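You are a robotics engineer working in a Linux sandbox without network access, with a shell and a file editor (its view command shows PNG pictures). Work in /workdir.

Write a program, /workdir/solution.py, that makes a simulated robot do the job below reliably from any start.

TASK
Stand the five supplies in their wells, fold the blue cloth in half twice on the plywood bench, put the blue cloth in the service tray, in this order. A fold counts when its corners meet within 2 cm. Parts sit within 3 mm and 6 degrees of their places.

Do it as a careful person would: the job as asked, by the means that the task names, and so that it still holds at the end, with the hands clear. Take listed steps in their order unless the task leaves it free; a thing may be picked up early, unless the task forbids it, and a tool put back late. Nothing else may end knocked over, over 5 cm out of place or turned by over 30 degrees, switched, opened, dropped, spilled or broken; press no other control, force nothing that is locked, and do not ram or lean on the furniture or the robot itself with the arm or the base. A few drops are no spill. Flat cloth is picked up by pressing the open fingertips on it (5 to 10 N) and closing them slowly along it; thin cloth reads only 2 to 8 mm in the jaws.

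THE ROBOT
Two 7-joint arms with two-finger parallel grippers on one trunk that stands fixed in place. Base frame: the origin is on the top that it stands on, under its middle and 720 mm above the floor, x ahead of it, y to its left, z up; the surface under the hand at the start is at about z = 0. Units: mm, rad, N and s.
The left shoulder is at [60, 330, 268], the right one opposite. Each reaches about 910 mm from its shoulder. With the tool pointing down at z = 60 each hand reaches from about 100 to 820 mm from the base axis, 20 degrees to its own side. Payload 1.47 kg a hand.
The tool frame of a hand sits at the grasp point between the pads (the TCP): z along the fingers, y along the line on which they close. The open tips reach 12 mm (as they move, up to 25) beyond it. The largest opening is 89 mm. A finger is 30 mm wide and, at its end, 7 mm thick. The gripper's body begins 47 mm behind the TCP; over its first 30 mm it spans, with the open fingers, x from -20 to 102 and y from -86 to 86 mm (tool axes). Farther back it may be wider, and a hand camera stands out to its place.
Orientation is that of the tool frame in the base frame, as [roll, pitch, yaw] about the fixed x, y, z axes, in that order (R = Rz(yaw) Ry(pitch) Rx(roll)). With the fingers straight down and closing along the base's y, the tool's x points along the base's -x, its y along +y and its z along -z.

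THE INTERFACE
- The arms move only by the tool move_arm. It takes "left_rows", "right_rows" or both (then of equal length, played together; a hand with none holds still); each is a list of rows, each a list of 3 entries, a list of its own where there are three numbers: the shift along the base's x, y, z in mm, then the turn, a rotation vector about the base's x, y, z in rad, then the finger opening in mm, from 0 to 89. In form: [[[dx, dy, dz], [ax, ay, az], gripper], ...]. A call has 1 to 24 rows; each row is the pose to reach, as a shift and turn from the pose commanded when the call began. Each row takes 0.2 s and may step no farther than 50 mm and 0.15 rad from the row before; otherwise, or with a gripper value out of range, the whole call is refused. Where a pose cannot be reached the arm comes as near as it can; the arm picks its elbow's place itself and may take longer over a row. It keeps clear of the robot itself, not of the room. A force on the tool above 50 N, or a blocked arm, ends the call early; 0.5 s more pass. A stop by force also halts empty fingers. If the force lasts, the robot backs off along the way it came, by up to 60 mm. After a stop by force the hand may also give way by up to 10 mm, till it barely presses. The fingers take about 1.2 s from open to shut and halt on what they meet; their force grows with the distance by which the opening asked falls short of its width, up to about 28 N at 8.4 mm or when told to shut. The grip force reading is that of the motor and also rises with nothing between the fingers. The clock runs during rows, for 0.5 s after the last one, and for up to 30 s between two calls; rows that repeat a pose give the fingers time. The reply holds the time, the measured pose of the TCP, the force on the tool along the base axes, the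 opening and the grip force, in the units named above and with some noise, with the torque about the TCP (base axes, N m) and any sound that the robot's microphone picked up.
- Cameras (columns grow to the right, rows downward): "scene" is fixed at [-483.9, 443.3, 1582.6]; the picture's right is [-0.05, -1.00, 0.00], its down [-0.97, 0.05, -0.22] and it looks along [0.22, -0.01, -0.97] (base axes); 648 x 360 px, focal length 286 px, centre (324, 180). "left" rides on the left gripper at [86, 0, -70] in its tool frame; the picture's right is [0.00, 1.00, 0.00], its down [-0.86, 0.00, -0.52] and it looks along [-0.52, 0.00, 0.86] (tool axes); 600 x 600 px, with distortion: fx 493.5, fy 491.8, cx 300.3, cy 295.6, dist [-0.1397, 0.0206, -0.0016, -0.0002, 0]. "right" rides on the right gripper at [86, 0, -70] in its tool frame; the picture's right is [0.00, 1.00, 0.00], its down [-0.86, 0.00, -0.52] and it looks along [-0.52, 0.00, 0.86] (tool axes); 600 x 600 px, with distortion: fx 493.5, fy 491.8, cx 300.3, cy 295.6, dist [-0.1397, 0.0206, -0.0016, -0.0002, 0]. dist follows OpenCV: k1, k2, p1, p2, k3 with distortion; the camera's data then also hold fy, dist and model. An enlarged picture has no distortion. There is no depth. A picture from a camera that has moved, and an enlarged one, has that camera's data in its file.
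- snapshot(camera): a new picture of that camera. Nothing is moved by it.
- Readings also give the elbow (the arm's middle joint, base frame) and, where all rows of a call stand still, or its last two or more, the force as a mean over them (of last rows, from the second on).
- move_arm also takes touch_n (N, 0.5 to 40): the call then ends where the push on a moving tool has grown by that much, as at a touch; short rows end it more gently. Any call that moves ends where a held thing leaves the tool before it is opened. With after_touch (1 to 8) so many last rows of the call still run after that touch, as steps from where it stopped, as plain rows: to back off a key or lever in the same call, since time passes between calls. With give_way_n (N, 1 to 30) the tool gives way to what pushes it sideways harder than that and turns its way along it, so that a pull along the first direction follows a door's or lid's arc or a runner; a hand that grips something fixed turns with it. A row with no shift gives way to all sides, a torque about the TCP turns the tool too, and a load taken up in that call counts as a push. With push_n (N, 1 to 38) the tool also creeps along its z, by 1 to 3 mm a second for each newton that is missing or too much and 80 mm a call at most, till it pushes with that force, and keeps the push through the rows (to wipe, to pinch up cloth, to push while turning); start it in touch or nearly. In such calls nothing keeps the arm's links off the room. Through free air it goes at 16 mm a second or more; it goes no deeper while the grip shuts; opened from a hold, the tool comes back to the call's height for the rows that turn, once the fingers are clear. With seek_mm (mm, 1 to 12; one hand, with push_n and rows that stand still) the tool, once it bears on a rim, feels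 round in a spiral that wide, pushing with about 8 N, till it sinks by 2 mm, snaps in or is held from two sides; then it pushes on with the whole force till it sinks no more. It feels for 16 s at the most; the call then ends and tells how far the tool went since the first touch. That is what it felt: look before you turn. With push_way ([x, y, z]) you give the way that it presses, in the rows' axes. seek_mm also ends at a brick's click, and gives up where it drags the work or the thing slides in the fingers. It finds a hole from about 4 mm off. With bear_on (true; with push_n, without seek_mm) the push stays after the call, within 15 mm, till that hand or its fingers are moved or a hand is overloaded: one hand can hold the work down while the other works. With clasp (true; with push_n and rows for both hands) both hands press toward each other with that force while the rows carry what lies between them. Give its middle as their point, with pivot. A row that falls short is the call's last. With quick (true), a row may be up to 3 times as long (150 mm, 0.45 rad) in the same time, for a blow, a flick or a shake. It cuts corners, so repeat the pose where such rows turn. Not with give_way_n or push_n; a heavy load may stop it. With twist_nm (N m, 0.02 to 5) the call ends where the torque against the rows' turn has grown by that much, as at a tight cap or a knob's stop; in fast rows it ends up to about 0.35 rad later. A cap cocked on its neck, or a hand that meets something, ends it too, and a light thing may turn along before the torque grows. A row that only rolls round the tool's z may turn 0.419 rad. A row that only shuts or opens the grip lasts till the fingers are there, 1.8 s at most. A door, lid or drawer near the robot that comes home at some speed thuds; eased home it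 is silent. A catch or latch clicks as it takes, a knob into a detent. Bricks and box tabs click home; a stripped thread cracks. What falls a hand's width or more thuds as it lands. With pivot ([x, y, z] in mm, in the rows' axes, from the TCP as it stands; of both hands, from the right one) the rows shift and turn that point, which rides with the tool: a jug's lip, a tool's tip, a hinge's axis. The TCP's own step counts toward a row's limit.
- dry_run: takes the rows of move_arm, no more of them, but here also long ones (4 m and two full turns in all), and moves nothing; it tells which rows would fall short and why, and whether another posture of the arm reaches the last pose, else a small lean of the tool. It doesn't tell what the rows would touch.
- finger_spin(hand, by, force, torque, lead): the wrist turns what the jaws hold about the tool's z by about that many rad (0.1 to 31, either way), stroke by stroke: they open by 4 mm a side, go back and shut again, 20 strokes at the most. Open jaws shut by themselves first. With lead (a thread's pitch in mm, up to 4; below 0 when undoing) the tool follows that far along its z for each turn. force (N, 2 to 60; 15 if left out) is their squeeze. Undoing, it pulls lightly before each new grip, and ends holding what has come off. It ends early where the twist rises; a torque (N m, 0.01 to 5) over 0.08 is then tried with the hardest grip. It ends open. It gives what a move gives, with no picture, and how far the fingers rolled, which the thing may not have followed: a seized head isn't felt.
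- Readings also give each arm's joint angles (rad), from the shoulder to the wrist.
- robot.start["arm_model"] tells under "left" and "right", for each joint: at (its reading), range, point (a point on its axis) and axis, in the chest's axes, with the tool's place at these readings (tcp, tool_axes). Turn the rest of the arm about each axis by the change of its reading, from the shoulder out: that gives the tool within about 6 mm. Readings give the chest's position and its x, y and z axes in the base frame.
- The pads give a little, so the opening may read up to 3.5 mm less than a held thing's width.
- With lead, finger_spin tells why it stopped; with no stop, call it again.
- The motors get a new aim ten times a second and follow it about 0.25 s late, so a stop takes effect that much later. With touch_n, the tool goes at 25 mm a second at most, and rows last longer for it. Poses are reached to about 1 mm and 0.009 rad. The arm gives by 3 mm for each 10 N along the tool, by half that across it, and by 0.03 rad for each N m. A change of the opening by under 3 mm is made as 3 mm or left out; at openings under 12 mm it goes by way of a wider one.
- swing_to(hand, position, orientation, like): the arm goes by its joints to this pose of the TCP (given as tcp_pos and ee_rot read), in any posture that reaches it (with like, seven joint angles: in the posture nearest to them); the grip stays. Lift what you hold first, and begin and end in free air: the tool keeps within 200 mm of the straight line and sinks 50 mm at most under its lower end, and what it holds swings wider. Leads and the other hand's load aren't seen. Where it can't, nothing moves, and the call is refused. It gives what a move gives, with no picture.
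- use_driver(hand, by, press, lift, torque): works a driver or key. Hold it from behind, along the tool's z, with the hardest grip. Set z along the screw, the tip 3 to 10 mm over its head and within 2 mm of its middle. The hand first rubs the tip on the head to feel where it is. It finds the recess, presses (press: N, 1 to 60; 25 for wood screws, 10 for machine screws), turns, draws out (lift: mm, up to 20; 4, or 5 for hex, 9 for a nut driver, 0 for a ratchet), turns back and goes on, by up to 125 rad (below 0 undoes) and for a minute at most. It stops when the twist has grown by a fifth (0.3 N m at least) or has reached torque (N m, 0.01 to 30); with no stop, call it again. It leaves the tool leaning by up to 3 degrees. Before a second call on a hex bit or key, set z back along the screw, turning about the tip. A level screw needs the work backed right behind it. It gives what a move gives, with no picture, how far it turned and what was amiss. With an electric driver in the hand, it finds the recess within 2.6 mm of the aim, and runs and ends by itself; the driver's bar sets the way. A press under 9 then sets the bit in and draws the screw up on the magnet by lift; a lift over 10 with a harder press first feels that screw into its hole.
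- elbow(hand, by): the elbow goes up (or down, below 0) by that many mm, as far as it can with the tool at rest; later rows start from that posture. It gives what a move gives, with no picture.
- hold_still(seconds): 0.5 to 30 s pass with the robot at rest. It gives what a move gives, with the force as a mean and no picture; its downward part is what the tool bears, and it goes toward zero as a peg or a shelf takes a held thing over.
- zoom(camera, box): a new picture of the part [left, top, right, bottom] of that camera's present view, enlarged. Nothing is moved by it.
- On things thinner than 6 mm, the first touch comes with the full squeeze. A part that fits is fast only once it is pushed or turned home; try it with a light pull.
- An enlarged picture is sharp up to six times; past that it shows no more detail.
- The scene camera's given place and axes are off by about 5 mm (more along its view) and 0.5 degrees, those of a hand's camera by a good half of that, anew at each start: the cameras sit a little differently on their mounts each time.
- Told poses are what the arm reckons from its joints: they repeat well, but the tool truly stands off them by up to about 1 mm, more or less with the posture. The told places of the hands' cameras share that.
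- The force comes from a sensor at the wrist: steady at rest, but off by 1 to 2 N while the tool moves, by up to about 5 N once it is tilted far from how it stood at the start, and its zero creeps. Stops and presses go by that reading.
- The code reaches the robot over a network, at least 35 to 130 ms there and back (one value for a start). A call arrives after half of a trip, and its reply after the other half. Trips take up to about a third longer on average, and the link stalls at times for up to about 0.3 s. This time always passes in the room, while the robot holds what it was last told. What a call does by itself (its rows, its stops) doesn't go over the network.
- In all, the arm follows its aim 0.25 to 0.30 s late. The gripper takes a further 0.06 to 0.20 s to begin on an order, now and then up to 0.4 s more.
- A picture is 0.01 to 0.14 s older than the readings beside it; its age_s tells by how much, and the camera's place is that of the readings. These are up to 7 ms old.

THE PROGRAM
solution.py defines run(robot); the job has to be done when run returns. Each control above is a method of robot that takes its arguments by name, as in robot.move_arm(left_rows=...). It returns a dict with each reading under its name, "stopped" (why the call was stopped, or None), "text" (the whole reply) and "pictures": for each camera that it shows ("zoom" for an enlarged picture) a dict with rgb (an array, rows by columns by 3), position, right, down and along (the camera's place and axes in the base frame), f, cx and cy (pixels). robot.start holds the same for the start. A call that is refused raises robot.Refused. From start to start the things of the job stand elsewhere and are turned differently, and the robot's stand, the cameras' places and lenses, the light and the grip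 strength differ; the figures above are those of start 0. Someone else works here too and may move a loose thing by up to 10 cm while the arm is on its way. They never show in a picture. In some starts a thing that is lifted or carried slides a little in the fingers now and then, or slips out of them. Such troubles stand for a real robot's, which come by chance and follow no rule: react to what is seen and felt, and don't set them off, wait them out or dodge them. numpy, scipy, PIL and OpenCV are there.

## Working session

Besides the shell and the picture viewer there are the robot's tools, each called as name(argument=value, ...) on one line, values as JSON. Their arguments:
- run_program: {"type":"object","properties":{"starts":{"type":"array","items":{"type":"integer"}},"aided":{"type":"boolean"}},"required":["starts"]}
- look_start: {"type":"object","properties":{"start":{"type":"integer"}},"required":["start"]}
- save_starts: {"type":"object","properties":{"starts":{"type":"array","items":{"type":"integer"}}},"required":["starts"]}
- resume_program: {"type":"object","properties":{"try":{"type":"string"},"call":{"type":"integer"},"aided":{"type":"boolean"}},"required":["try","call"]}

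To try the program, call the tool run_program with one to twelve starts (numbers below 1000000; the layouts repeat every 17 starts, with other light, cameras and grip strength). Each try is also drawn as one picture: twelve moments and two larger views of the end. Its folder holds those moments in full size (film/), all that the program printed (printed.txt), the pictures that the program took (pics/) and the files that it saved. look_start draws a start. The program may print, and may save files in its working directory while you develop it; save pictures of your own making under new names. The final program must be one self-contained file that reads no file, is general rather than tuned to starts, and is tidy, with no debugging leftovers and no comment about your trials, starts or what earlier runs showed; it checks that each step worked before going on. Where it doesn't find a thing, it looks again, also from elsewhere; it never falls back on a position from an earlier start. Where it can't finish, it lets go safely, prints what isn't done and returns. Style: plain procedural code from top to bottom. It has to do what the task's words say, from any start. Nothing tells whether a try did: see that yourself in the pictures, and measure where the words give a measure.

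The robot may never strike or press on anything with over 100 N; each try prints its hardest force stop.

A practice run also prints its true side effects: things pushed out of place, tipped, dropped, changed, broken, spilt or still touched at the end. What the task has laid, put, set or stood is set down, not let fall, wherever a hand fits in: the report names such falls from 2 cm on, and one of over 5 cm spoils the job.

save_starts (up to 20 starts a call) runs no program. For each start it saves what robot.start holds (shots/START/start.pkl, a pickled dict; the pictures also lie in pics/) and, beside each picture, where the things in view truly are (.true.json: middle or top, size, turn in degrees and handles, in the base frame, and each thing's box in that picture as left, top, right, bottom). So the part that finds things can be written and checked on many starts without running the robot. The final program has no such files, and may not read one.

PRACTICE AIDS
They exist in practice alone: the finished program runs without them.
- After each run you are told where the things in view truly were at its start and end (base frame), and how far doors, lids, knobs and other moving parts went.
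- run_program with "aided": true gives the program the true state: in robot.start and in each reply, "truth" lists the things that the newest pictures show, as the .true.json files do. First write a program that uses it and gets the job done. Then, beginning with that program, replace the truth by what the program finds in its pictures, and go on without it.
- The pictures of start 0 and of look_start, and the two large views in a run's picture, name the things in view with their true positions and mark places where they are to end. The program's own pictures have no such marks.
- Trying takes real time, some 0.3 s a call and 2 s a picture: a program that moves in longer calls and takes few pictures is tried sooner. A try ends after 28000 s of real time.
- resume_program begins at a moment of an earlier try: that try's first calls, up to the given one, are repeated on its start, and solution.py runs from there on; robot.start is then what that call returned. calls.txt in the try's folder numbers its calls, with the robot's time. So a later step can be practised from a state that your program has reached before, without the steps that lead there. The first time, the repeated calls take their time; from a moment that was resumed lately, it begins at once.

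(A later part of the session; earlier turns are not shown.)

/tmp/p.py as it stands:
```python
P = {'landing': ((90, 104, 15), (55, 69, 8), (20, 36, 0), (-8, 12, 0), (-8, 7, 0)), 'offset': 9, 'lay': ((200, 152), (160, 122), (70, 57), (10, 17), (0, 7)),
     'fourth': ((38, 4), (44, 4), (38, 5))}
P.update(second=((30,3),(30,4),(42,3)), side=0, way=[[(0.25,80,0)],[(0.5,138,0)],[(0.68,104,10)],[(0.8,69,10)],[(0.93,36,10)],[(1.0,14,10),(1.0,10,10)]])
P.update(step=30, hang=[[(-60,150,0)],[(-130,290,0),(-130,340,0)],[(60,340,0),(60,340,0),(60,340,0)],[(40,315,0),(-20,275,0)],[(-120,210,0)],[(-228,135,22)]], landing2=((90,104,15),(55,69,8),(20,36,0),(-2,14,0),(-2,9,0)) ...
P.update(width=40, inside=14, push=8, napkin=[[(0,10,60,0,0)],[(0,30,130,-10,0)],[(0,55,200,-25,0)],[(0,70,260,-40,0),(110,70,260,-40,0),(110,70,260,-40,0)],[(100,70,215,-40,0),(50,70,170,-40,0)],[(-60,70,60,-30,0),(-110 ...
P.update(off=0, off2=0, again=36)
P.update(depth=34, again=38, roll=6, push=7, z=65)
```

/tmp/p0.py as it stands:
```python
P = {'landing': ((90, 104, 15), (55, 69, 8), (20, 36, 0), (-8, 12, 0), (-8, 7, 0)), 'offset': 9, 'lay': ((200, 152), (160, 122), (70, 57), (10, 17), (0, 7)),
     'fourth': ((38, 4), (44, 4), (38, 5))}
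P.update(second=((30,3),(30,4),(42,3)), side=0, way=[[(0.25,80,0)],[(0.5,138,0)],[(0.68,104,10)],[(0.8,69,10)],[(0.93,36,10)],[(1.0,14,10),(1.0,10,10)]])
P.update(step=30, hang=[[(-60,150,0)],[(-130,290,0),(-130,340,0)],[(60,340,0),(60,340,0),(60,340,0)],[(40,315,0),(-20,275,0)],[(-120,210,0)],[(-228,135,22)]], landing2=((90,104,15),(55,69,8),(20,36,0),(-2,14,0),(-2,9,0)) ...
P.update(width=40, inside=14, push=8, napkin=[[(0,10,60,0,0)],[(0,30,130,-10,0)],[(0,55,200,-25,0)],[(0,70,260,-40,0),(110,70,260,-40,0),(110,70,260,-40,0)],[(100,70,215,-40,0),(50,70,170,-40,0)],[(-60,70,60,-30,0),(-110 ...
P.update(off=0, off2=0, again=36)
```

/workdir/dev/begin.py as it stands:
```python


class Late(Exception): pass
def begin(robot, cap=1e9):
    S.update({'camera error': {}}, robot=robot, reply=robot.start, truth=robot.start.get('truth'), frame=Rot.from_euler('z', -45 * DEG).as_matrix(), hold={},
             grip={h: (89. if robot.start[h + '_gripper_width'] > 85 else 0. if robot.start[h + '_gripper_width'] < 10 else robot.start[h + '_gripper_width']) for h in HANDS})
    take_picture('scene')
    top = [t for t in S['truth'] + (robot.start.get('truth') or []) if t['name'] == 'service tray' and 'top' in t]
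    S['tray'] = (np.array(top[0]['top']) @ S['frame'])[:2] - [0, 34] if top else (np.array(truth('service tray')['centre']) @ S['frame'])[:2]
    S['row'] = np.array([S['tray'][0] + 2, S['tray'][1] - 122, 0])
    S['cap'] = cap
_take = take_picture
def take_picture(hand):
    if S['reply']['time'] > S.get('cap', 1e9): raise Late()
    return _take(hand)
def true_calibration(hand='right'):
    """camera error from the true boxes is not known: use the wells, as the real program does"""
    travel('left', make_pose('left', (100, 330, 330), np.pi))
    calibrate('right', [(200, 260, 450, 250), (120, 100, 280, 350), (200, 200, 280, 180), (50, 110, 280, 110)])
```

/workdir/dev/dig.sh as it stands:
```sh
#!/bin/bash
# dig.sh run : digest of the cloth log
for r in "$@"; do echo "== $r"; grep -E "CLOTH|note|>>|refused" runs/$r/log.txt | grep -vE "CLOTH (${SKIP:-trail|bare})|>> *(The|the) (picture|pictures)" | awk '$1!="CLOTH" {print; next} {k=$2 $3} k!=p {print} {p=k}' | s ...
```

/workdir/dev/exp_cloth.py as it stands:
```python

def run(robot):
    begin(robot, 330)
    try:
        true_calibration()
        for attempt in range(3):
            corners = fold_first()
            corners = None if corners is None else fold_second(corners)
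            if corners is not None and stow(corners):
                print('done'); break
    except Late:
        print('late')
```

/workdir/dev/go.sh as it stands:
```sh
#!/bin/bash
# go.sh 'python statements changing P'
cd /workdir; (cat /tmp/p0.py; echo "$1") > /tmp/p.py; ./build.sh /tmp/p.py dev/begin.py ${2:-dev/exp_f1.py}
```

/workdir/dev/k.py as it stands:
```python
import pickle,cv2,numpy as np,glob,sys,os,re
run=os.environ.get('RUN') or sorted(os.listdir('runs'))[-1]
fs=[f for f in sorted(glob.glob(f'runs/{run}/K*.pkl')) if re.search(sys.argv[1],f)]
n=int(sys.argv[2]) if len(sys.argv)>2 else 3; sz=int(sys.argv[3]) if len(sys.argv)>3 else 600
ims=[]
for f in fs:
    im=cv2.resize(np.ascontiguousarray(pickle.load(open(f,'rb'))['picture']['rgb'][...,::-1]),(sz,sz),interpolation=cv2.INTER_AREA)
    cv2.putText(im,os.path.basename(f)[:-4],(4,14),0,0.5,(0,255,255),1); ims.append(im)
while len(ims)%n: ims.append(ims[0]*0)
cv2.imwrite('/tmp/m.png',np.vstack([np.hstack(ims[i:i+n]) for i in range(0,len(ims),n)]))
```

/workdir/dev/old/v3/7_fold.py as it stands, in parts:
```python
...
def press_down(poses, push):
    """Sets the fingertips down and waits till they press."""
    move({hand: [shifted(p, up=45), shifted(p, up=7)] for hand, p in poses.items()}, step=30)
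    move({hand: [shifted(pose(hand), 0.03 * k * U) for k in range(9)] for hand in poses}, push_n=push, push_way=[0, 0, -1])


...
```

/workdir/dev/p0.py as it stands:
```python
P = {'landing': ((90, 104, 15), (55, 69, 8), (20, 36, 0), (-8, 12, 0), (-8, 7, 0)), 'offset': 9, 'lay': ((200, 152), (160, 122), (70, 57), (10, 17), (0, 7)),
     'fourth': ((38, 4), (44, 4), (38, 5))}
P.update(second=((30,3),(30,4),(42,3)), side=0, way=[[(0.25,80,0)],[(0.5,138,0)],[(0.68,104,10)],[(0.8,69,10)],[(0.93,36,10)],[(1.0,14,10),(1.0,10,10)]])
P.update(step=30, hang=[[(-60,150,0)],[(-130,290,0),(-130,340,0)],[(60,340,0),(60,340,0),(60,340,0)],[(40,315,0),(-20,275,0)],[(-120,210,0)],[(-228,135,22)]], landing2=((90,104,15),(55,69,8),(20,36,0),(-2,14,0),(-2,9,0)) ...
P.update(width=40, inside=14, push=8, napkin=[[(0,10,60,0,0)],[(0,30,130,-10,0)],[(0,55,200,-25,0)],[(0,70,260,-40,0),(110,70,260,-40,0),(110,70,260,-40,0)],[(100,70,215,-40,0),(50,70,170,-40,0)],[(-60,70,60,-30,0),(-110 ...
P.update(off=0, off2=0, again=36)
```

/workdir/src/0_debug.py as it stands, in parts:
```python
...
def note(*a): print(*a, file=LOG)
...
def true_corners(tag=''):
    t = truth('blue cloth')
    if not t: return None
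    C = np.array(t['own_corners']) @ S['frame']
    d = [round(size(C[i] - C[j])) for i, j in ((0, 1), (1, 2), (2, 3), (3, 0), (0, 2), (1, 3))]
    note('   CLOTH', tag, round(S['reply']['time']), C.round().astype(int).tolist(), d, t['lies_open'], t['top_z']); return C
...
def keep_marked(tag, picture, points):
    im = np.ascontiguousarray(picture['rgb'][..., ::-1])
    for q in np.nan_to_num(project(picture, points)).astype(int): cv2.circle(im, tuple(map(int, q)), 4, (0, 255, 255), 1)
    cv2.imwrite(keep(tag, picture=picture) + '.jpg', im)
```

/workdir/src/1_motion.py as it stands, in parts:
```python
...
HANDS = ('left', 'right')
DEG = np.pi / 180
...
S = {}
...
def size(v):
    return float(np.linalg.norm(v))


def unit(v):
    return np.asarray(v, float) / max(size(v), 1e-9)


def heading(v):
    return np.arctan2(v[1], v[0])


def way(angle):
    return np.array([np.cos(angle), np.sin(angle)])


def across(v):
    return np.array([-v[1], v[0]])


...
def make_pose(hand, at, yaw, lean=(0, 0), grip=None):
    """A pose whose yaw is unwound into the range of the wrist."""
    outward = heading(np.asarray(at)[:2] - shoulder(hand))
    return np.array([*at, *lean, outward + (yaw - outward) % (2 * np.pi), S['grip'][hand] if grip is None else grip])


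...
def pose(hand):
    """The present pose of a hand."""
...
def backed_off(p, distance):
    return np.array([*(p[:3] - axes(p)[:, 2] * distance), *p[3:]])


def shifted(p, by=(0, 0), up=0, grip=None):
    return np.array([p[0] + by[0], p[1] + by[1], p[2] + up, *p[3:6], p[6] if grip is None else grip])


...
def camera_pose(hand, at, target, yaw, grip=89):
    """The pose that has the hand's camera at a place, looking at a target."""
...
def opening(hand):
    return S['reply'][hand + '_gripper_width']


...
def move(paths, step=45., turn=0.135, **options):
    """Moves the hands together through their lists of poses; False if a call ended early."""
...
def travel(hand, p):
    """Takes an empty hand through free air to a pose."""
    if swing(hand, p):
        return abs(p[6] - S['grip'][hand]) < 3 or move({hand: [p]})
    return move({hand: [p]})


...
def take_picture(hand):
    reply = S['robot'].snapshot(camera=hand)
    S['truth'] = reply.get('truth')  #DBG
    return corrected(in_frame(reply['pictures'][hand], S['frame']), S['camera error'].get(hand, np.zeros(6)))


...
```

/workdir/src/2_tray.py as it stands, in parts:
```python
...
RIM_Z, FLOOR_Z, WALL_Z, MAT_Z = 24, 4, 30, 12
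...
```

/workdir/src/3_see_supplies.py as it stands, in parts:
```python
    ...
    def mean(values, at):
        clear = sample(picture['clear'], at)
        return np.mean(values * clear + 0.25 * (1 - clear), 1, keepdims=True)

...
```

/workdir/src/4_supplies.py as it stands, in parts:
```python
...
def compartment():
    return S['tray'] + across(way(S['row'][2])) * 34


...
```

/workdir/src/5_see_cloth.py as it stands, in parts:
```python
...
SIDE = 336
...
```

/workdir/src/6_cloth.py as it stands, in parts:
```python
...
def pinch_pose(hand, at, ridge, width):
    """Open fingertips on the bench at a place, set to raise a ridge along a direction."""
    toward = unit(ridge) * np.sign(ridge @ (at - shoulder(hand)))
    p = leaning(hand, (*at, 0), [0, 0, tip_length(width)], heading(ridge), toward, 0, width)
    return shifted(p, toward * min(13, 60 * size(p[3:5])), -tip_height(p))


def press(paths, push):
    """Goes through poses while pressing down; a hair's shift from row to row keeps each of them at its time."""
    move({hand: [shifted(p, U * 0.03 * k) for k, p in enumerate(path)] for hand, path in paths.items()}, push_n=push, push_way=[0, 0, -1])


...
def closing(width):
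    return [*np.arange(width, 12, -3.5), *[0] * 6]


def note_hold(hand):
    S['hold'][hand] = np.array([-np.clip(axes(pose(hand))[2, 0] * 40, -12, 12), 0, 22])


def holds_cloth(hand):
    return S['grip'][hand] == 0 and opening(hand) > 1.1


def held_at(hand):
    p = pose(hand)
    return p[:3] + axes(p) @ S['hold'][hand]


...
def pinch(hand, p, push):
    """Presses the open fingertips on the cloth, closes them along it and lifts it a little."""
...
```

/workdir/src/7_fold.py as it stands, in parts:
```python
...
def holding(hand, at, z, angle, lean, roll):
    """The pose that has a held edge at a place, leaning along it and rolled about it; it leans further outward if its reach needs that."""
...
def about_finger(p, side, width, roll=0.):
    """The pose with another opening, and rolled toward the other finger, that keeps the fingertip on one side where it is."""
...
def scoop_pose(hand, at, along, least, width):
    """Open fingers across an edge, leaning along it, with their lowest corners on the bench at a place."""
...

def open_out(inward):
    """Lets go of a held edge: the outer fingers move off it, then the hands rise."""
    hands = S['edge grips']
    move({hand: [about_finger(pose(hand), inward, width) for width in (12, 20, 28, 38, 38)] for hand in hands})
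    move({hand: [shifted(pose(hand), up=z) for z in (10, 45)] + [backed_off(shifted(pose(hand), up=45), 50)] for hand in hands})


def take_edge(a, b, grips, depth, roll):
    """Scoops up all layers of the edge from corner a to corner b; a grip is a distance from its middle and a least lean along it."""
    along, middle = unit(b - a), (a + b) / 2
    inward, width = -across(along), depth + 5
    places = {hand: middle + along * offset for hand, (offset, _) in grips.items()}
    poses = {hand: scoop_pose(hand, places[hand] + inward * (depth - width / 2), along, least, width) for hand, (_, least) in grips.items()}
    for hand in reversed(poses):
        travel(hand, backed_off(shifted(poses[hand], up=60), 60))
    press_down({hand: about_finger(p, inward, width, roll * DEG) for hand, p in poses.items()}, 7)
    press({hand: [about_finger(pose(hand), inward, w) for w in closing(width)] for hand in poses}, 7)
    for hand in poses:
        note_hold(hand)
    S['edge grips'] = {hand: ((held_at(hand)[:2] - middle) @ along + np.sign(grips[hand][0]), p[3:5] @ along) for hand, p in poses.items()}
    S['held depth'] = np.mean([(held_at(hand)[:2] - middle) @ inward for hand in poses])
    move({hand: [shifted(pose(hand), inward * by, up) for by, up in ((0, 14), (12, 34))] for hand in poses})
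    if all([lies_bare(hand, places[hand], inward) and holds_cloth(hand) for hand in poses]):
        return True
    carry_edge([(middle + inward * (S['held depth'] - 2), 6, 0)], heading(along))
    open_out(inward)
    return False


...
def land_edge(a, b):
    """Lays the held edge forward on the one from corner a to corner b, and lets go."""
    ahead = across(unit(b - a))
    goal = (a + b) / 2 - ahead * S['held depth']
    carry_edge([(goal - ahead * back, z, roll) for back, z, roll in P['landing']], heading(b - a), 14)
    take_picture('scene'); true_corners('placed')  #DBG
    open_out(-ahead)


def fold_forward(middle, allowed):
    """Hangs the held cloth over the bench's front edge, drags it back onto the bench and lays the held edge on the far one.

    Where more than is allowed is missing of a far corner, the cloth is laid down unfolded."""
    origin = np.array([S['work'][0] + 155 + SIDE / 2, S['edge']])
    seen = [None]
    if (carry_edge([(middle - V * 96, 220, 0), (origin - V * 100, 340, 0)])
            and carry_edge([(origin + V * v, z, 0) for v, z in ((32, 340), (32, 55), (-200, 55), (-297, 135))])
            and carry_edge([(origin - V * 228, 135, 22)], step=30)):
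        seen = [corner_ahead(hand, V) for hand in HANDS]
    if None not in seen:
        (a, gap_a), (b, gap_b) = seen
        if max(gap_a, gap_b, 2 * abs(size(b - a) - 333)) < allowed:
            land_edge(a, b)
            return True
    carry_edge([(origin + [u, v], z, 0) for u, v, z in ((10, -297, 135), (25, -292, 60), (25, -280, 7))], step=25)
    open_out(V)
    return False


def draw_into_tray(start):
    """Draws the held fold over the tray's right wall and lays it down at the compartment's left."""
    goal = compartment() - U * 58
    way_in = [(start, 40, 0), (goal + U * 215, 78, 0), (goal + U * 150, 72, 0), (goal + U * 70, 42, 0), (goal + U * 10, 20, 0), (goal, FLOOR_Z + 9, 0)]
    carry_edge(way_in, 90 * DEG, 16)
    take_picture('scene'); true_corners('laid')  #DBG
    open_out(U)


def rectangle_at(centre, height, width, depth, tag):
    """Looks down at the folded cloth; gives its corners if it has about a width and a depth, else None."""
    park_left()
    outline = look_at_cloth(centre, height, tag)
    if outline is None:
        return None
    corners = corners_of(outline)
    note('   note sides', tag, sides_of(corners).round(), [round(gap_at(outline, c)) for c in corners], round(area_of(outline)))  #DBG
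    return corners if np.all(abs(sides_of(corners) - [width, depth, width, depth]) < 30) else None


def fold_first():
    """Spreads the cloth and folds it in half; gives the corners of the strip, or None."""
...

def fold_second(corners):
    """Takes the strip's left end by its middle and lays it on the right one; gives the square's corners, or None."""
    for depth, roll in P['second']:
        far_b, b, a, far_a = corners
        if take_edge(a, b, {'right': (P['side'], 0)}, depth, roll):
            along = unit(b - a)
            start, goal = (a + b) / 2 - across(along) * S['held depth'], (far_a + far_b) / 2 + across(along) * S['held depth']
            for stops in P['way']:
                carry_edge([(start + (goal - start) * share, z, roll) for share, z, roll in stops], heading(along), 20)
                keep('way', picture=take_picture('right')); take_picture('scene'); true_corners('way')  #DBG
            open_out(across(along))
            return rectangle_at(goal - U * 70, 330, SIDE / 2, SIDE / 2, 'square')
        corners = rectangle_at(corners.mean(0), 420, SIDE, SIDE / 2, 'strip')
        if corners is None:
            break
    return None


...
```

```bash
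cd /workdir; dev/dig.sh $(ls runs | tail -1); rm -f /tmp/m.png; python3 dev/k.py 'way|ahead|square|tray|ready' 5 340
```

```text
== 088_start8
C square 216 [[661,354,7],[654,360,1],[661,354,3],[665,359,5]] [11,9,6,6,4,11] 0.26 16.0
C square 229 [[738,342,8],[735,351,1],[738,342,3],[743,344,5]] [12,10,7,7,5,11] 0.26 16.0
pinched 4.0
C way 243 [[698,343,7],[694,352,1],[699,344,3],[704,346,5]] [12,10,6,7,4,12] 0.24 60.0
C way 246 [[547,310,6],[539,315,1],[546,308,1],[549,312,1]] [11,10,5,6,5,11] 0.22 77.0
C way 247 [[469,282,47],[466,293,37],[470,286,41],[473,288,44]] [15,9,4,8,7,11] 0.23 57.0
C way 249 [[431,269,19],[432,271,15],[436,269,14],[438,271,17]] [4,4,4,7,7,6] 0.26 25.0
C tray 256 [[431,269,18],[431,272,15],[436,269,14],[438,271,17]] [4,5,4,7,6,7] 0.26 21.0
```

View /tmp/m.png

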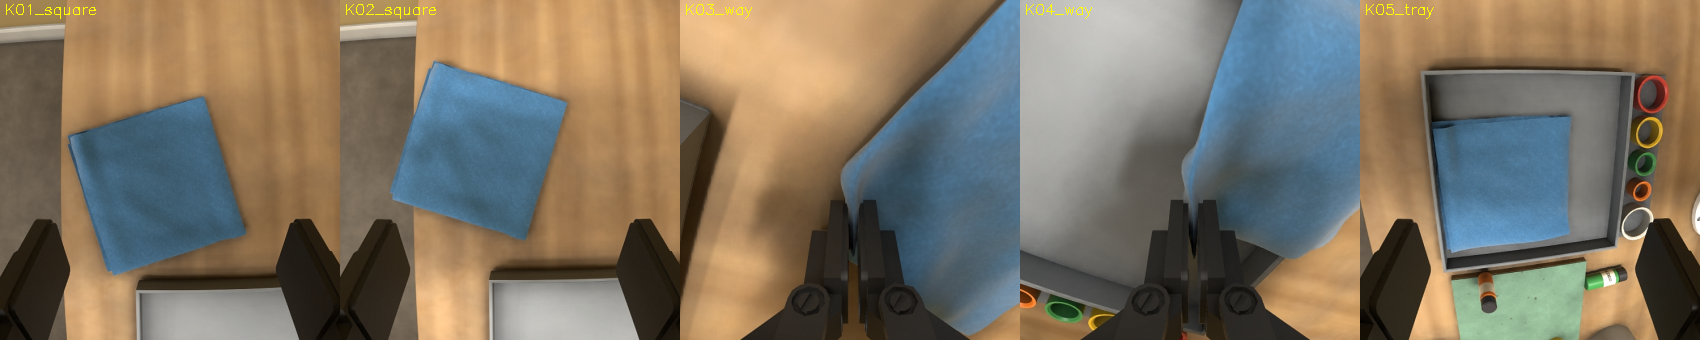

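```bash
cd /workdir; python3 - <<'E'
s=open('src/7_fold.py').read()
# open_out with explicit hands
i=s.index('def open_out'); j=s.index('def take_edge')
s=s[:i]+'''def open_out(hands, inward, width=38):
    """Lets go of a held edge: the outer fingers move off it, then the hands rise."""
    move({hand: [about_finger(pose(hand), inward, min(w, width)) for w in (12, 20, 28, 38, 38)] for hand in hands})
    move({hand: [shifted(pose(hand), up=z) for z in (10, 45)] + [backed_off(shifted(pose(hand), up=45), 50)] for hand in hands})


def scoop(poses, inward, roll):
    """Presses the inner fingers on the cloth and sweeps its edge up to them with the outer ones, which a roll brings down to the bench."""
    for hand in reversed(poses):
        travel(hand, backed_off(shifted(poses[hand], up=60), 60))
    press_down({hand: about_finger(p, inward, p[6], roll * DEG) for hand, p in poses.items()}, 7)
    press({hand: [about_finger(pose(hand), inward, width) for width in closing(p[6])] for hand, p in poses.items()}, 7)
    for hand in poses:
        note_hold(hand)


'''+s[j:]
s=s.replace('''    for hand in reversed(poses):
        travel(hand, backed_off(shifted(poses[hand], up=60), 60))
    press_down({hand: about_finger(p, inward, width, roll * DEG) for hand, p in poses.items()}, 7)
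    press({hand: [about_finger(pose(hand), inward, w) for w in closing(width)] for hand in poses}, 7)
    for hand in poses:
        note_hold(hand)
    S['edge grips']''','''    scoop(poses, inward, roll)
    S['edge grips']''')
s=s.replace("open_out(inward)\n    return False","open_out(HANDS, inward)\n    return False").replace("open_out(-ahead)","open_out(HANDS, -ahead)").replace("open_out(V)","open_out(HANDS, V)")
i=s.index('def draw_into_tray'); j=s.index('def rectangle_at')
s=s[:i]+s[j:]
i=s.index('def fold_second')
s=s[:i]+'''def carry_corner(stops, step=20):
    """Takes the right hand's pinch through stops (place, height, degrees of its heading and of its lean); False if it is lost."""
    move({'right': [holding('right', at, z, angle * DEG, lean * DEG, 0) for at, z, angle, lean in stops]}, step=step)
    take_picture('scene'); true_corners('way')  #DBG
    return holds_cloth('right')


def fold_second(corners):
    """Lifts the strip by the middle of its fold, so that its halves hang together, and drags it over the front edge onto the bench."""
    a, b = corners[2:]
    ahead = across(unit(b - a))
    pinch('right', pinch_pose('right', (a + b) / 2 + ahead * 14, -ahead, 40), 8)
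    at, hang = held_at('right')[:2], np.array([S['tray'][0] + 270, S['edge'] + 35])
    if (holds_cloth('right') and carry_corner([(at + V * v, z, 90, lean) for v, z, lean in ((10, 60, 0), (30, 130, -10), (55, 200, -25), (70, 260, -35))])
            and carry_corner([(hang, 260, 175, -35), (hang, 50, 175, -35)], 30)):
        carry_corner([(hang - V * 120, 45, 160, -20), (hang - V * 275, 30, 135, 0), (hang - V * 286, 7, 135, 0)])
    open_out(['right'], U + V)
    return hang - V * 185


def square_at(centre, tag):
    """Looks down at the folded square; gives its corners, the closed one first, or None."""
    corners = rectangle_at(centre, 330, SIDE / 2, SIDE / 2, tag)
    return None if corners is None else np.roll(corners, -np.argmin(corners @ S['diagonal']), 0)


def slide(corners, goal, diagonal):
    """Presses on the square with open fingers, slides it to a place and turns its diagonal into a direction."""
    middle, turn = corners.mean(0), heading(diagonal) - heading(corners[2] - corners[0])
    p = make_pose('right', (*middle, 14), 225 * DEG - turn / 2, (0, 0), 89)
    travel('right', shifted(p, up=90))
    press_down({'right': p}, 4)
    p, rows = pose('right'), int(np.clip(size(goal - middle) / 8, 12, 24))
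    press({'right': [p + np.array([*(goal - middle), 0, 0, 0, turn, 0]) * k / rows for k in range(1, rows + 1)]}, 4)
    move({'right': [shifted(pose('right'), up=60)]})
    S['diagonal'] = diagonal


def stow(corners):
    """Lines the square up with the tray and draws it in by its closed corner; False if that fails."""
    end, line = compartment() - [70, 68], way(28 * DEG)
    angle, start = heading(across(line)) / DEG, end + line * 380
    for depth, roll in ((34, 6), (40, 7), (30, 8)):
        slide(corners, start, line)
        corners = square_at(start - [20, 40], 'ready')
        if corners is None:
            break
        inward = unit(corners[2] - corners[0])
        scoop({'right': scoop_pose('right', corners[0] + inward * (depth / 2 - 2), across(inward), 0, depth + 4)}, inward, roll)
        at = held_at('right')[:2]
        note('   note corner', opening('right'))  #DBG
        if carry_corner([(at, 25, angle, 0), (at - line * 10, 55, angle, 0)], 16):
            carry_corner([(end + line * back, z, angle, 0) for back, z in ((190, 65), (130, 65), (60, 45), (10, 22), (0, FLOOR_Z + 7))], 16)
            open_out(['right'], line, 20)
            travel('right', camera_pose('right', np.array([*(compartment() + [60, 80]), 340]), [*compartment(), 0], np.pi))
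            keep_marked('tray', take_picture('right'), [[0, 0, 0]]); true_corners('tray')  #DBG
            return True
        open_out(['right'], line)
    return False
'''
open('src/7_fold.py','w').write(s)
open('dev/exp_cloth.py','w').write('''
def run(robot):
    begin(robot, 340)
    try:
        true_calibration()
        corners = fold_first()
        if corners is not None:
            S['diagonal'] = V
            corners = square_at(fold_second(corners), 'square')
        if corners is not None and stow(corners):
            print('done')
    except Late:
        print('late')
''')
open('dev/exp_f2.py','w').write('''
def run(robot):
    begin(robot)
    S['edge'] = S['tray'][1] + 248
    S['work'] = np.array([max(S['tray'][0], 345), min(S['edge'], 368)])
    corners = rectangle_at(np.array([S['work'][0] + 323, S['edge'] - 150]), 420, SIDE, SIDE / 2, 'strip')
    S['diagonal'] = V
    corners = square_at(fold_second(corners), 'square')
    if corners is not None: print(stow(corners))
''')
E
dev/go.sh "" dev/exp_f2.py
```

```text
(no output)
```

resume_program(try="071_start8", call=84, aided=true)

```text
start 8: the program ran to its end; ended at 258 s after 44 calls; force stops 0; side effects: none; picture: runs/089_start8/film.png
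truly, at the start (base frame, mm): contact spray can middle [76.0, 152.0, 19.0], turned -132.0 degrees; flux bottle middle [118.0, 45.0, 47.0], turned 135.0 degrees; solder tube middle [151.0, -103.0, 12.0], turned 139.0 degrees; glue tube middle [312.0, 3.0, 42.0], turned -110.0 degrees; paste jar middle [273.0, 175.0, 22.0], turned -47.0 degrees; blue cloth middle [590.0, -598.0, 21.0], its own corners [[658.0, -687.0, 8.0], [667.0, -590.0, 1.0], [561.0, -501.0, 1.0], [540.0, -690.0, 1.0]], 20% lying open; plywood bench top [134.0, -219.0, 0.0], turned 135.0 degrees; service tray top [370.0, -153.0, 4.0], turned 135.0 degrees; service tray middle [346.0, -177.0, 15.0], turned 135.0 degrees; supplies mat middle [205.0, 35.0, 6.0], turned 135.0 degrees
truly, at the end (base frame, mm): contact spray can middle [76.0, 152.0, 19.0], turned -132.0 degrees; flux bottle middle [118.0, 45.0, 47.0], turned 135.0 degrees; solder tube middle [151.0, -103.0, 12.0], turned 139.0 degrees; glue tube middle [312.0, 3.0, 42.0], turned -110.0 degrees; paste jar middle [273.0, 175.0, 22.0], turned -47.0 degrees; blue cloth middle [369.0, -155.0, 8.0], its own corners [[481.0, -161.0, 10.0], [481.0, -163.0, 5.0], [479.0, -168.0, 7.0], [484.0, -170.0, 10.0]], 26% lying open; plywood bench top [134.0, -219.0, 0.0], turned 135.0 degrees; service tray top [370.0, -153.0, 4.0], turned 135.0 degrees; service tray middle [346.0, -177.0, 15.0], turned 135.0 degrees; supplies mat middle [205.0, 35.0, 6.0], turned 135.0 degrees
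True
```

```bash
cd /workdir; dev/dig.sh $(ls runs | tail -1); rm -f /tmp/m.png; python3 dev/k.py 'way|ahead|square|tray|ready' 4 340
```

```text
== 089_start8
C strip 180 [[852,286,3],[528,283,5],[525,286,1],[855,295,1]] [325,6,330,9,327,328] 0.5 18.0
sides strip [338. 166. 342. 165.] [1,5,2,1] 56893
pinched right 40.0 4.0
C way 199 [[685,235,50],[649,247,52],[665,240,48],[673,236,44]] [38,18,10,13,21,28] 0.1 272.0
C way 204 [[617,395,-164],[606,360,-161],[621,379,-167],[624,385,-171]] [36,25,7,14,16,32] 0.1 62.0
C way 208 [[624,332,4],[621,331,1],[627,330,3],[631,337,5]] [4,7,8,8,4,12] 0.26 19.0
C square 218 [[622,333,5],[620,332,1],[626,331,3],[630,337,5]] [4,7,8,9,6,12] 0.26 17.0
sides square [171. 180. 171. 172.] [1,5,4,1] 29994
C ready 232 [[738,323,5],[736,325,1],[738,318,3],[745,317,5]] [4,7,7,10,5,13] 0.26 17.0
sides ready [179. 171. 172. 172.] [6,2,1,2] 29968
corner 4.0
C way 246 [[699,326,5],[697,327,1],[701,320,3],[708,320,5]] [5,8,7,10,6,13] 0.24 64.0
C way 250 [[453,226,10],[455,225,5],[457,220,7],[462,222,10]] [5,6,6,10,8,9] 0.25 27.0
C tray 258 [[454,226,10],[455,225,5],[457,220,7],[462,222,10]] [5,6,6,9,8,9] 0.26 22.0
```

View /tmp/m.png

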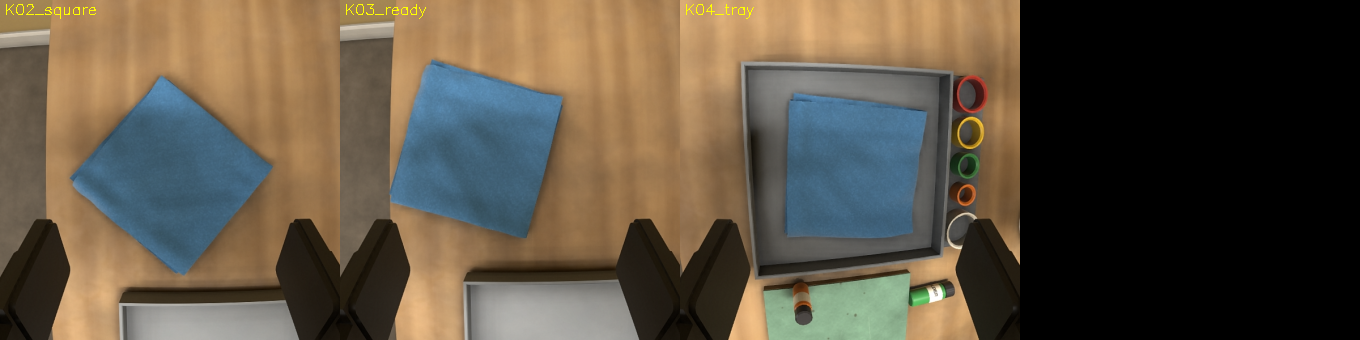

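```bash
cd /workdir; mkdir -p dev/old/v6; cp src/*.py dev/old/v6/; dev/go.sh "" dev/exp_cloth.py
```

```text
(no output)
```

run_program(starts=[17,18,19,22,23,27,28,29,30,31,32,33], aided=true)

```text
start 17: the program ran to its end; ended at 346 s after 147 calls; force stops 0; side effects: none; picture: runs/090_start17/film.png
truly, at the start (base frame, mm): contact spray can middle [162.0, -55.0, 62.0], turned 104.0 degrees; flux bottle middle [249.0, 13.0, 47.0], turned -58.0 degrees; paste jar middle [175.0, 136.0, 36.0], turned -151.0 degrees; blue cloth middle [616.0, -557.0, 20.0], its own corners [[680.0, -662.0, 4.0], [686.0, -559.0, 2.0], [576.0, -476.0, 1.0], [577.0, -641.0, 5.0]], 24% lying open; plywood bench top [134.0, -219.0, 0.0], turned 135.0 degrees; service tray top [370.0, -153.0, 4.0], turned 135.0 degrees; service tray middle [346.0, -177.0, 15.0], turned 135.0 degrees; supplies mat middle [203.0, 25.0, 6.0], turned 136.0 degrees
truly, at the end (base frame, mm): contact spray can middle [162.0, -55.0, 62.0], turned 104.0 degrees; flux bottle middle [249.0, 13.0, 47.0], turned -58.0 degrees; paste jar middle [175.0, 136.0, 36.0], turned -151.0 degrees; blue cloth middle [629.0, -383.0, 2.0], its own corners [[860.0, -397.0, 3.0], [629.0, -176.0, 19.0], [406.0, -375.0, 14.0], [610.0, -606.0, 7.0]], 95% lying open; plywood bench top [134.0, -219.0, 0.0], turned 135.0 degrees; service tray top [370.0, -153.0, 4.0], turned 135.0 degrees; supplies mat middle [203.0, 25.0, 6.0], turned 136.0 degrees
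late

start 18: the program ran to its end; ended at 359 s after 154 calls; force stops 0; side effects: screen cloth is still touched; picture: runs/090_start18/film.png
truly, at the start (base frame, mm): contact spray can middle [99.0, 173.0, 62.0], turned 23.0 degrees; flux bottle middle [139.0, 110.0, 47.0], turned 151.0 degrees; solder tube middle [165.0, 4.0, 47.0], turned 27.0 degrees; glue tube middle [10.0, 170.0, 10.0], turned 43.0 degrees; paste jar middle [194.0, 144.0, 36.0], turned -33.0 degrees; blue cloth middle [483.0, -496.0, 21.0], its own corners [[532.0, -598.0, 8.0], [553.0, -506.0, 1.0], [461.0, -428.0, 1.0], [420.0, -587.0, 9.0]], 22% lying open; service tray top [300.0, -82.0, 4.0], turned 135.0 degrees; service tray middle [276.0, -106.0, 15.0], turned 135.0 degrees
truly, at the end (base frame, mm): contact spray can middle [99.0, 173.0, 62.0], turned 23.0 degrees; flux bottle middle [139.0, 110.0, 47.0], turned 151.0 degrees; solder tube middle [165.0, 4.0, 47.0], turned 27.0 degrees; glue tube middle [10.0, 170.0, 10.0], turned 43.0 degrees; paste jar middle [194.0, 144.0, 36.0], turned -33.0 degrees; blue cloth middle [447.0, -327.0, 15.0], its own corners [[604.0, -312.0, 4.0], [532.0, -263.0, 13.0], [494.0, -296.0, 9.0], [531.0, -255.0, 10.0]], 22% lying open; service tray top [297.0, -80.0, 4.0], turned 135.0 degrees; service tray middle [273.0, -104.0, 15.0], turned 135.0 degrees
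late

start 19: the program ran to its end; ended at 355 s after 138 calls; force stops 0; side effects: screen cloth is still touched; picture: runs/090_start19/film.png
truly, at the start (base frame, mm): contact spray can middle [147.0, -28.0, 62.0], turned -109.0 degrees; flux bottle middle [65.0, 171.0, 16.0], turned 45.0 degrees; solder tube middle [249.0, 184.0, 12.0], turned -36.0 degrees; glue tube middle [120.0, 214.0, 10.0], turned 40.0 degrees; paste jar middle [124.0, 49.0, 36.0], turned 52.0 degrees; blue cloth middle [532.0, -486.0, 24.0], its own corners [[607.0, -559.0, 3.0], [600.0, -480.0, 1.0], [505.0, -403.0, 2.0], [486.0, -577.0, 1.0]], 19% lying open; service tray top [335.0, -117.0, 4.0], turned 135.0 degrees; service tray middle [311.0, -141.0, 15.0], turned 135.0 degrees; supplies mat middle [170.0, 71.0, 6.0], turned 135.0 degrees
truly, at the end (base frame, mm): contact spray can middle [147.0, -28.0, 62.0], turned -109.0 degrees; flux bottle middle [65.0, 171.0, 16.0], turned 45.0 degrees; solder tube middle [249.0, 184.0, 12.0], turned -36.0 degrees; paste jar middle [124.0, 49.0, 36.0], turned 52.0 degrees; blue cloth middle [451.0, -199.0, 19.0], its own corners [[473.0, -170.0, 9.0], [426.0, -214.0, 46.0], [594.0, -88.0, 16.0], [368.0, -170.0, 40.0]], 26% lying open; service tray top [335.0, -117.0, 4.0], turned 135.0 degrees; service tray middle [311.0, -141.0, 15.0], turned 135.0 degrees
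late

start 22: the program ran to its end; ended at 346 s after 133 calls; force stops 1, the hardest at 50 N; side effects: none; picture: runs/090_start22/film.png
truly, at the start (base frame, mm): contact spray can middle [87.0, -57.0, 19.0], turned 140.0 degrees; flux bottle middle [132.0, 176.0, 47.0], turned 153.0 degrees; solder tube middle [138.0, 104.0, 47.0], turned 10.0 degrees; glue tube middle [192.0, 38.0, 42.0], turned -47.0 degrees; paste jar middle [249.0, 142.0, 36.0], turned -78.0 degrees; blue cloth middle [589.0, -484.0, 22.0], its own corners [[658.0, -576.0, 10.0], [662.0, -492.0, 1.0], [576.0, -359.0, 2.0], [535.0, -576.0, 1.0]], 23% lying open; service tray top [335.0, -117.0, 4.0], turned 135.0 degrees; service tray middle [311.0, -141.0, 15.0], turned 135.0 degrees; supplies mat middle [183.0, 85.0, 6.0], turned 141.0 degrees
truly, at the end (base frame, mm): contact spray can middle [87.0, -57.0, 19.0], turned 140.0 degrees; glue tube middle [192.0, 38.0, 42.0], turned -47.0 degrees; blue cloth middle [630.0, -356.0, 2.0], its own corners [[623.0, -586.0, 9.0], [846.0, -370.0, 9.0], [638.0, -124.0, 1.0], [408.0, -350.0, 1.0]], 96% lying open; service tray top [323.0, -110.0, 4.0], turned 137.0 degrees; supplies mat middle [183.0, 85.0, 6.0], turned 141.0 degrees
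late

start 23: the program ran to its end; ended at 313 s after 143 calls; force stops 0; side effects: none; picture: runs/090_start23/film.png
truly, at the start (base frame, mm): contact spray can middle [184.0, 59.0, 62.0], turned 41.0 degrees; paste jar middle [240.0, 6.0, 36.0], turned -123.0 degrees; blue cloth middle [583.0, -537.0, 22.0], its own corners [[600.0, -658.0, 1.0], [649.0, -555.0, 1.0], [581.0, -459.0, 1.0], [526.0, -615.0, 2.0]], 22% lying open; plywood bench top [134.0, -219.0, 0.0], turned 135.0 degrees; service tray top [370.0, -153.0, 4.0], turned 135.0 degrees; service tray middle [346.0, -177.0, 15.0], turned 135.0 degrees; supplies mat middle [198.0, 42.0, 6.0], turned 134.0 degrees
truly, at the end (base frame, mm): contact spray can middle [184.0, 59.0, 62.0], turned 41.0 degrees; flux bottle middle [196.0, -39.0, 47.0], turned -137.0 degrees; paste jar middle [240.0, 6.0, 36.0], turned -123.0 degrees; blue cloth middle [368.0, -167.0, 8.0], its own corners [[481.0, -174.0, 13.0], [481.0, -188.0, 5.0], [479.0, -193.0, 6.0], [477.0, -197.0, 7.0]], 26% lying open; plywood bench top [134.0, -219.0, 0.0], turned 135.0 degrees; service tray top [370.0, -153.0, 4.0], turned 135.0 degrees; service tray middle [346.0, -177.0, 15.0], turned 135.0 degrees; supplies mat middle [198.0, 42.0, 6.0], turned 134.0 degrees
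done

start 27: the program ran to its end; ended at 389 s after 158 calls; force stops 0; side effects: none; picture: runs/090_start27/film.png
truly, at the start (base frame, mm): contact spray can middle [208.0, 76.0, 62.0], turned 38.0 degrees; flux bottle middle [143.0, 117.0, 47.0], turned -117.0 degrees; solder tube middle [121.0, -48.0, 12.0], turned 123.0 degrees; paste jar middle [297.0, 72.0, 36.0], turned -89.0 degrees; blue cloth middle [633.0, -511.0, 19.0], its own corners [[647.0, -644.0, 1.0], [702.0, -546.0, 2.0], [656.0, -405.0, 1.0], [554.0, -566.0, 1.0]], 27% lying open; plywood bench top [134.0, -219.0, 0.0], turned 135.0 degrees; service tray top [370.0, -153.0, 4.0], turned 135.0 degrees; service tray middle [346.0, -177.0, 15.0], turned 135.0 degrees; supplies mat middle [210.0, 62.0, 6.0], turned 123.0 degrees
truly, at the end (base frame, mm): contact spray can middle [208.0, 76.0, 62.0], turned 38.0 degrees; flux bottle middle [143.0, 117.0, 47.0], turned -117.0 degrees; solder tube middle [121.0, -48.0, 12.0], turned 123.0 degrees; paste jar middle [297.0, 72.0, 36.0], turned -89.0 degrees; blue cloth middle [591.0, -378.0, 11.0], its own corners [[571.0, -516.0, 7.0], [497.0, -344.0, 1.0], [510.0, -428.0, 12.0], [706.0, -428.0, 8.0]], 37% lying open; plywood bench top [134.0, -219.0, 0.0], turned 135.0 degrees; service tray top [370.0, -153.0, 4.0], turned 135.0 degrees; service tray middle [346.0, -177.0, 15.0], turned 135.0 degrees
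late

start 28: the program ran to its end; ended at 316 s after 143 calls; force stops 0; side effects: none; picture: runs/090_start28/film.png
truly, at the start (base frame, mm): contact spray can middle [71.0, -66.0, 19.0], turned -42.0 degrees; flux bottle middle [118.0, 129.0, 47.0], turned -110.0 degrees; paste jar middle [223.0, 145.0, 36.0], turned 16.0 degrees; blue cloth middle [559.0, -481.0, 20.0], its own corners [[606.0, -585.0, 5.0], [625.0, -489.0, 1.0], [538.0, -397.0, 1.0], [461.0, -554.0, 1.0]], 21% lying open; service tray top [335.0, -117.0, 4.0], turned 135.0 degrees; service tray middle [311.0, -141.0, 15.0], turned 135.0 degrees; supplies mat middle [145.0, 99.0, 6.0], turned 138.0 degrees
truly, at the end (base frame, mm): contact spray can middle [71.0, -66.0, 19.0], turned -42.0 degrees; glue tube middle [190.0, 49.0, 42.0], turned -32.0 degrees; paste jar middle [223.0, 145.0, 36.0], turned 16.0 degrees; blue cloth middle [334.0, -125.0, 7.0], its own corners [[445.0, -129.0, 18.0], [448.0, -138.0, 5.0], [445.0, -142.0, 7.0], [444.0, -146.0, 11.0]], 26% lying open; service tray top [335.0, -117.0, 4.0], turned 135.0 degrees; service tray middle [311.0, -141.0, 15.0], turned 135.0 degrees; supplies mat middle [145.0, 99.0, 6.0], turned 138.0 degrees
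done

start 29: the program ran to its end; ended at 293 s after 139 calls; force stops 0; side effects: none; picture: runs/090_start29/film.png
truly, at the start (base frame, mm): contact spray can middle [378.0, 98.0, 19.0], turned 134.0 degrees; solder tube middle [273.0, -32.0, 47.0], turned 105.0 degrees; paste jar middle [191.0, 27.0, 36.0], turned -174.0 degrees; blue cloth middle [538.0, -599.0, 20.0], its own corners [[578.0, -715.0, 1.0], [611.0, -613.0, 1.0], [508.0, -500.0, 1.0], [458.0, -667.0, 22.0]], 24% lying open; plywood bench top [134.0, -219.0, 0.0], turned 135.0 degrees; service tray top [370.0, -153.0, 4.0], turned 135.0 degrees; service tray middle [346.0, -177.0, 15.0], turned 135.0 degrees; supplies mat middle [211.0, 40.0, 6.0], turned 134.0 degrees
truly, at the end (base frame, mm): contact spray can middle [378.0, 98.0, 19.0], turned 134.0 degrees; solder tube middle [273.0, -32.0, 47.0], turned 105.0 degrees; glue tube middle [242.0, 71.0, 42.0], turned 175.0 degrees; paste jar middle [191.0, 27.0, 36.0], turned -174.0 degrees; blue cloth middle [366.0, -165.0, 8.0], its own corners [[474.0, -190.0, 9.0], [479.0, -194.0, 5.0], [479.0, -180.0, 8.0], [465.0, -189.0, 27.0]], 26% lying open; plywood bench top [134.0, -219.0, 0.0], turned 135.0 degrees; service tray top [370.0, -153.0, 4.0], turned 135.0 degrees; service tray middle [346.0, -177.0, 15.0], turned 135.0 degrees; supplies mat middle [211.0, 40.0, 6.0], turned 134.0 degrees
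done

start 30: the program ran to its end; ended at 348 s after 137 calls; force stops 0; side effects: screen cloth is still touched; picture: runs/090_start30/film.png
truly, at the start (base frame, mm): contact spray can middle [101.0, 124.0, 62.0], turned 129.0 degrees; flux bottle middle [318.0, 120.0, 16.0], turned 134.0 degrees; paste jar middle [223.0, 130.0, 36.0], turned 120.0 degrees; blue cloth middle [591.0, -548.0, 19.0], its own corners [[650.0, -647.0, 12.0], [660.0, -549.0, 1.0], [571.0, -490.0, 1.0], [484.0, -640.0, 1.0]], 23% lying open; plywood bench top [99.0, -184.0, 0.0], turned 135.0 degrees; service tray top [335.0, -117.0, 4.0], turned 135.0 degrees; service tray middle [311.0, -141.0, 15.0], turned 135.0 degrees; supplies mat middle [160.0, 68.0, 6.0], turned 134.0 degrees
truly, at the end (base frame, mm): flux bottle middle [318.0, 120.0, 16.0], turned 134.0 degrees; blue cloth middle [616.0, -356.0, 3.0], its own corners [[850.0, -352.0, 1.0], [618.0, -582.0, 1.0], [436.0, -366.0, 9.0], [605.0, -128.0, 1.0]], 91% lying open; plywood bench top [99.0, -184.0, 0.0], turned 135.0 degrees; service tray top [335.0, -117.0, 4.0], turned 135.0 degrees; service tray middle [311.0, -141.0, 15.0], turned 135.0 degrees
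late

start 31: the program ran to its end; ended at 107 s after 55 calls; force stops 0; side effects: screen cloth on the floor; picture: runs/090_start31/film.png
truly, at the start (base frame, mm): contact spray can middle [157.0, 104.0, 62.0], turned -57.0 degrees; flux bottle middle [98.0, 209.0, 16.0], turned 49.0 degrees; glue tube middle [56.0, 154.0, 10.0], turned -132.0 degrees; paste jar middle [220.0, 148.0, 36.0], turned 100.0 degrees; blue cloth middle [617.0, -517.0, 19.0], its own corners [[632.0, -637.0, 8.0], [692.0, -576.0, 1.0], [607.0, -435.0, 1.0], [550.0, -588.0, 10.0]], 22% lying open; plywood bench top [99.0, -184.0, 0.0], turned 135.0 degrees; service tray top [335.0, -117.0, 4.0], turned 135.0 degrees; service tray middle [311.0, -141.0, 15.0], turned 135.0 degrees
truly, at the end (base frame, mm): contact spray can middle [157.0, 104.0, 62.0], turned -57.0 degrees; paste jar middle [220.0, 148.0, 36.0], turned 100.0 degrees; plywood bench top [99.0, -184.0, 0.0], turned 135.0 degrees; service tray top [335.0, -117.0, 4.0], turned 135.0 degrees; supplies mat middle [169.0, 67.0, 6.0], turned 139.0 degrees

start 32: the program ran to its end; ended at 347 s after 145 calls; force stops 0; side effects: screen cloth is still touched; picture: runs/090_start32/film.png
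truly, at the start (base frame, mm): contact spray can middle [216.0, 65.0, 62.0], turned -113.0 degrees; flux bottle middle [114.0, 159.0, 47.0], turned 14.0 degrees; solder tube middle [125.0, 67.0, 47.0], turned 105.0 degrees; paste jar middle [237.0, 149.0, 36.0], turned 62.0 degrees; blue cloth middle [558.0, -431.0, 22.0], its own corners [[617.0, -528.0, 10.0], [620.0, -424.0, 1.0], [548.0, -343.0, 1.0], [523.0, -533.0, 2.0]], 20% lying open; plywood bench top [134.0, -149.0, 0.0], turned 135.0 degrees; service tray top [371.0, -82.0, 4.0], turned 135.0 degrees; service tray middle [346.0, -106.0, 15.0], turned 135.0 degrees; supplies mat middle [197.0, 119.0, 6.0], turned 135.0 degrees
truly, at the end (base frame, mm): contact spray can middle [216.0, 65.0, 62.0], turned -113.0 degrees; solder tube middle [125.0, 67.0, 47.0], turned 105.0 degrees; blue cloth middle [602.0, -347.0, 3.0], its own corners [[582.0, -116.0, 2.0], [426.0, -365.0, 2.0], [607.0, -572.0, 7.0], [830.0, -338.0, 7.0]], 90% lying open; plywood bench top [134.0, -149.0, 0.0], turned 135.0 degrees; service tray top [371.0, -82.0, 4.0], turned 135.0 degrees; service tray middle [346.0, -106.0, 15.0], turned 135.0 degrees
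late

start 33: the program ran to its end; ended at 368 s after 146 calls; force stops 0; side effects: screen cloth is still touched; picture: runs/090_start33/film.png
truly, at the start (base frame, mm): contact spray can middle [105.0, 81.0, 62.0], turned 27.0 degrees; flux bottle middle [42.0, 166.0, 16.0], turned -135.0 degrees; paste jar middle [122.0, -2.0, 36.0], turned 180.0 degrees; blue cloth middle [528.0, -562.0, 21.0], its own corners [[617.0, -645.0, 7.0], [604.0, -563.0, 1.0], [470.0, -484.0, 1.0], [511.0, -646.0, 1.0]], 21% lying open; plywood bench top [99.0, -184.0, 0.0], turned 135.0 degrees; service tray top [335.0, -117.0, 4.0], turned 135.0 degrees; service tray middle [311.0, -141.0, 15.0], turned 135.0 degrees; supplies mat middle [170.0, 71.0, 6.0], turned 135.0 degrees
truly, at the end (base frame, mm): blue cloth middle [583.0, -472.0, 7.0], its own corners [[413.0, -351.0, 1.0], [586.0, -335.0, 1.0], [751.0, -615.0, 7.0], [657.0, -435.0, 3.0]], 43% lying open; plywood bench top [99.0, -184.0, 0.0], turned 135.0 degrees; service tray top [335.0, -117.0, 4.0], turned 135.0 degrees; service tray middle [311.0, -141.0, 15.0], turned 135.0 degrees
late
```

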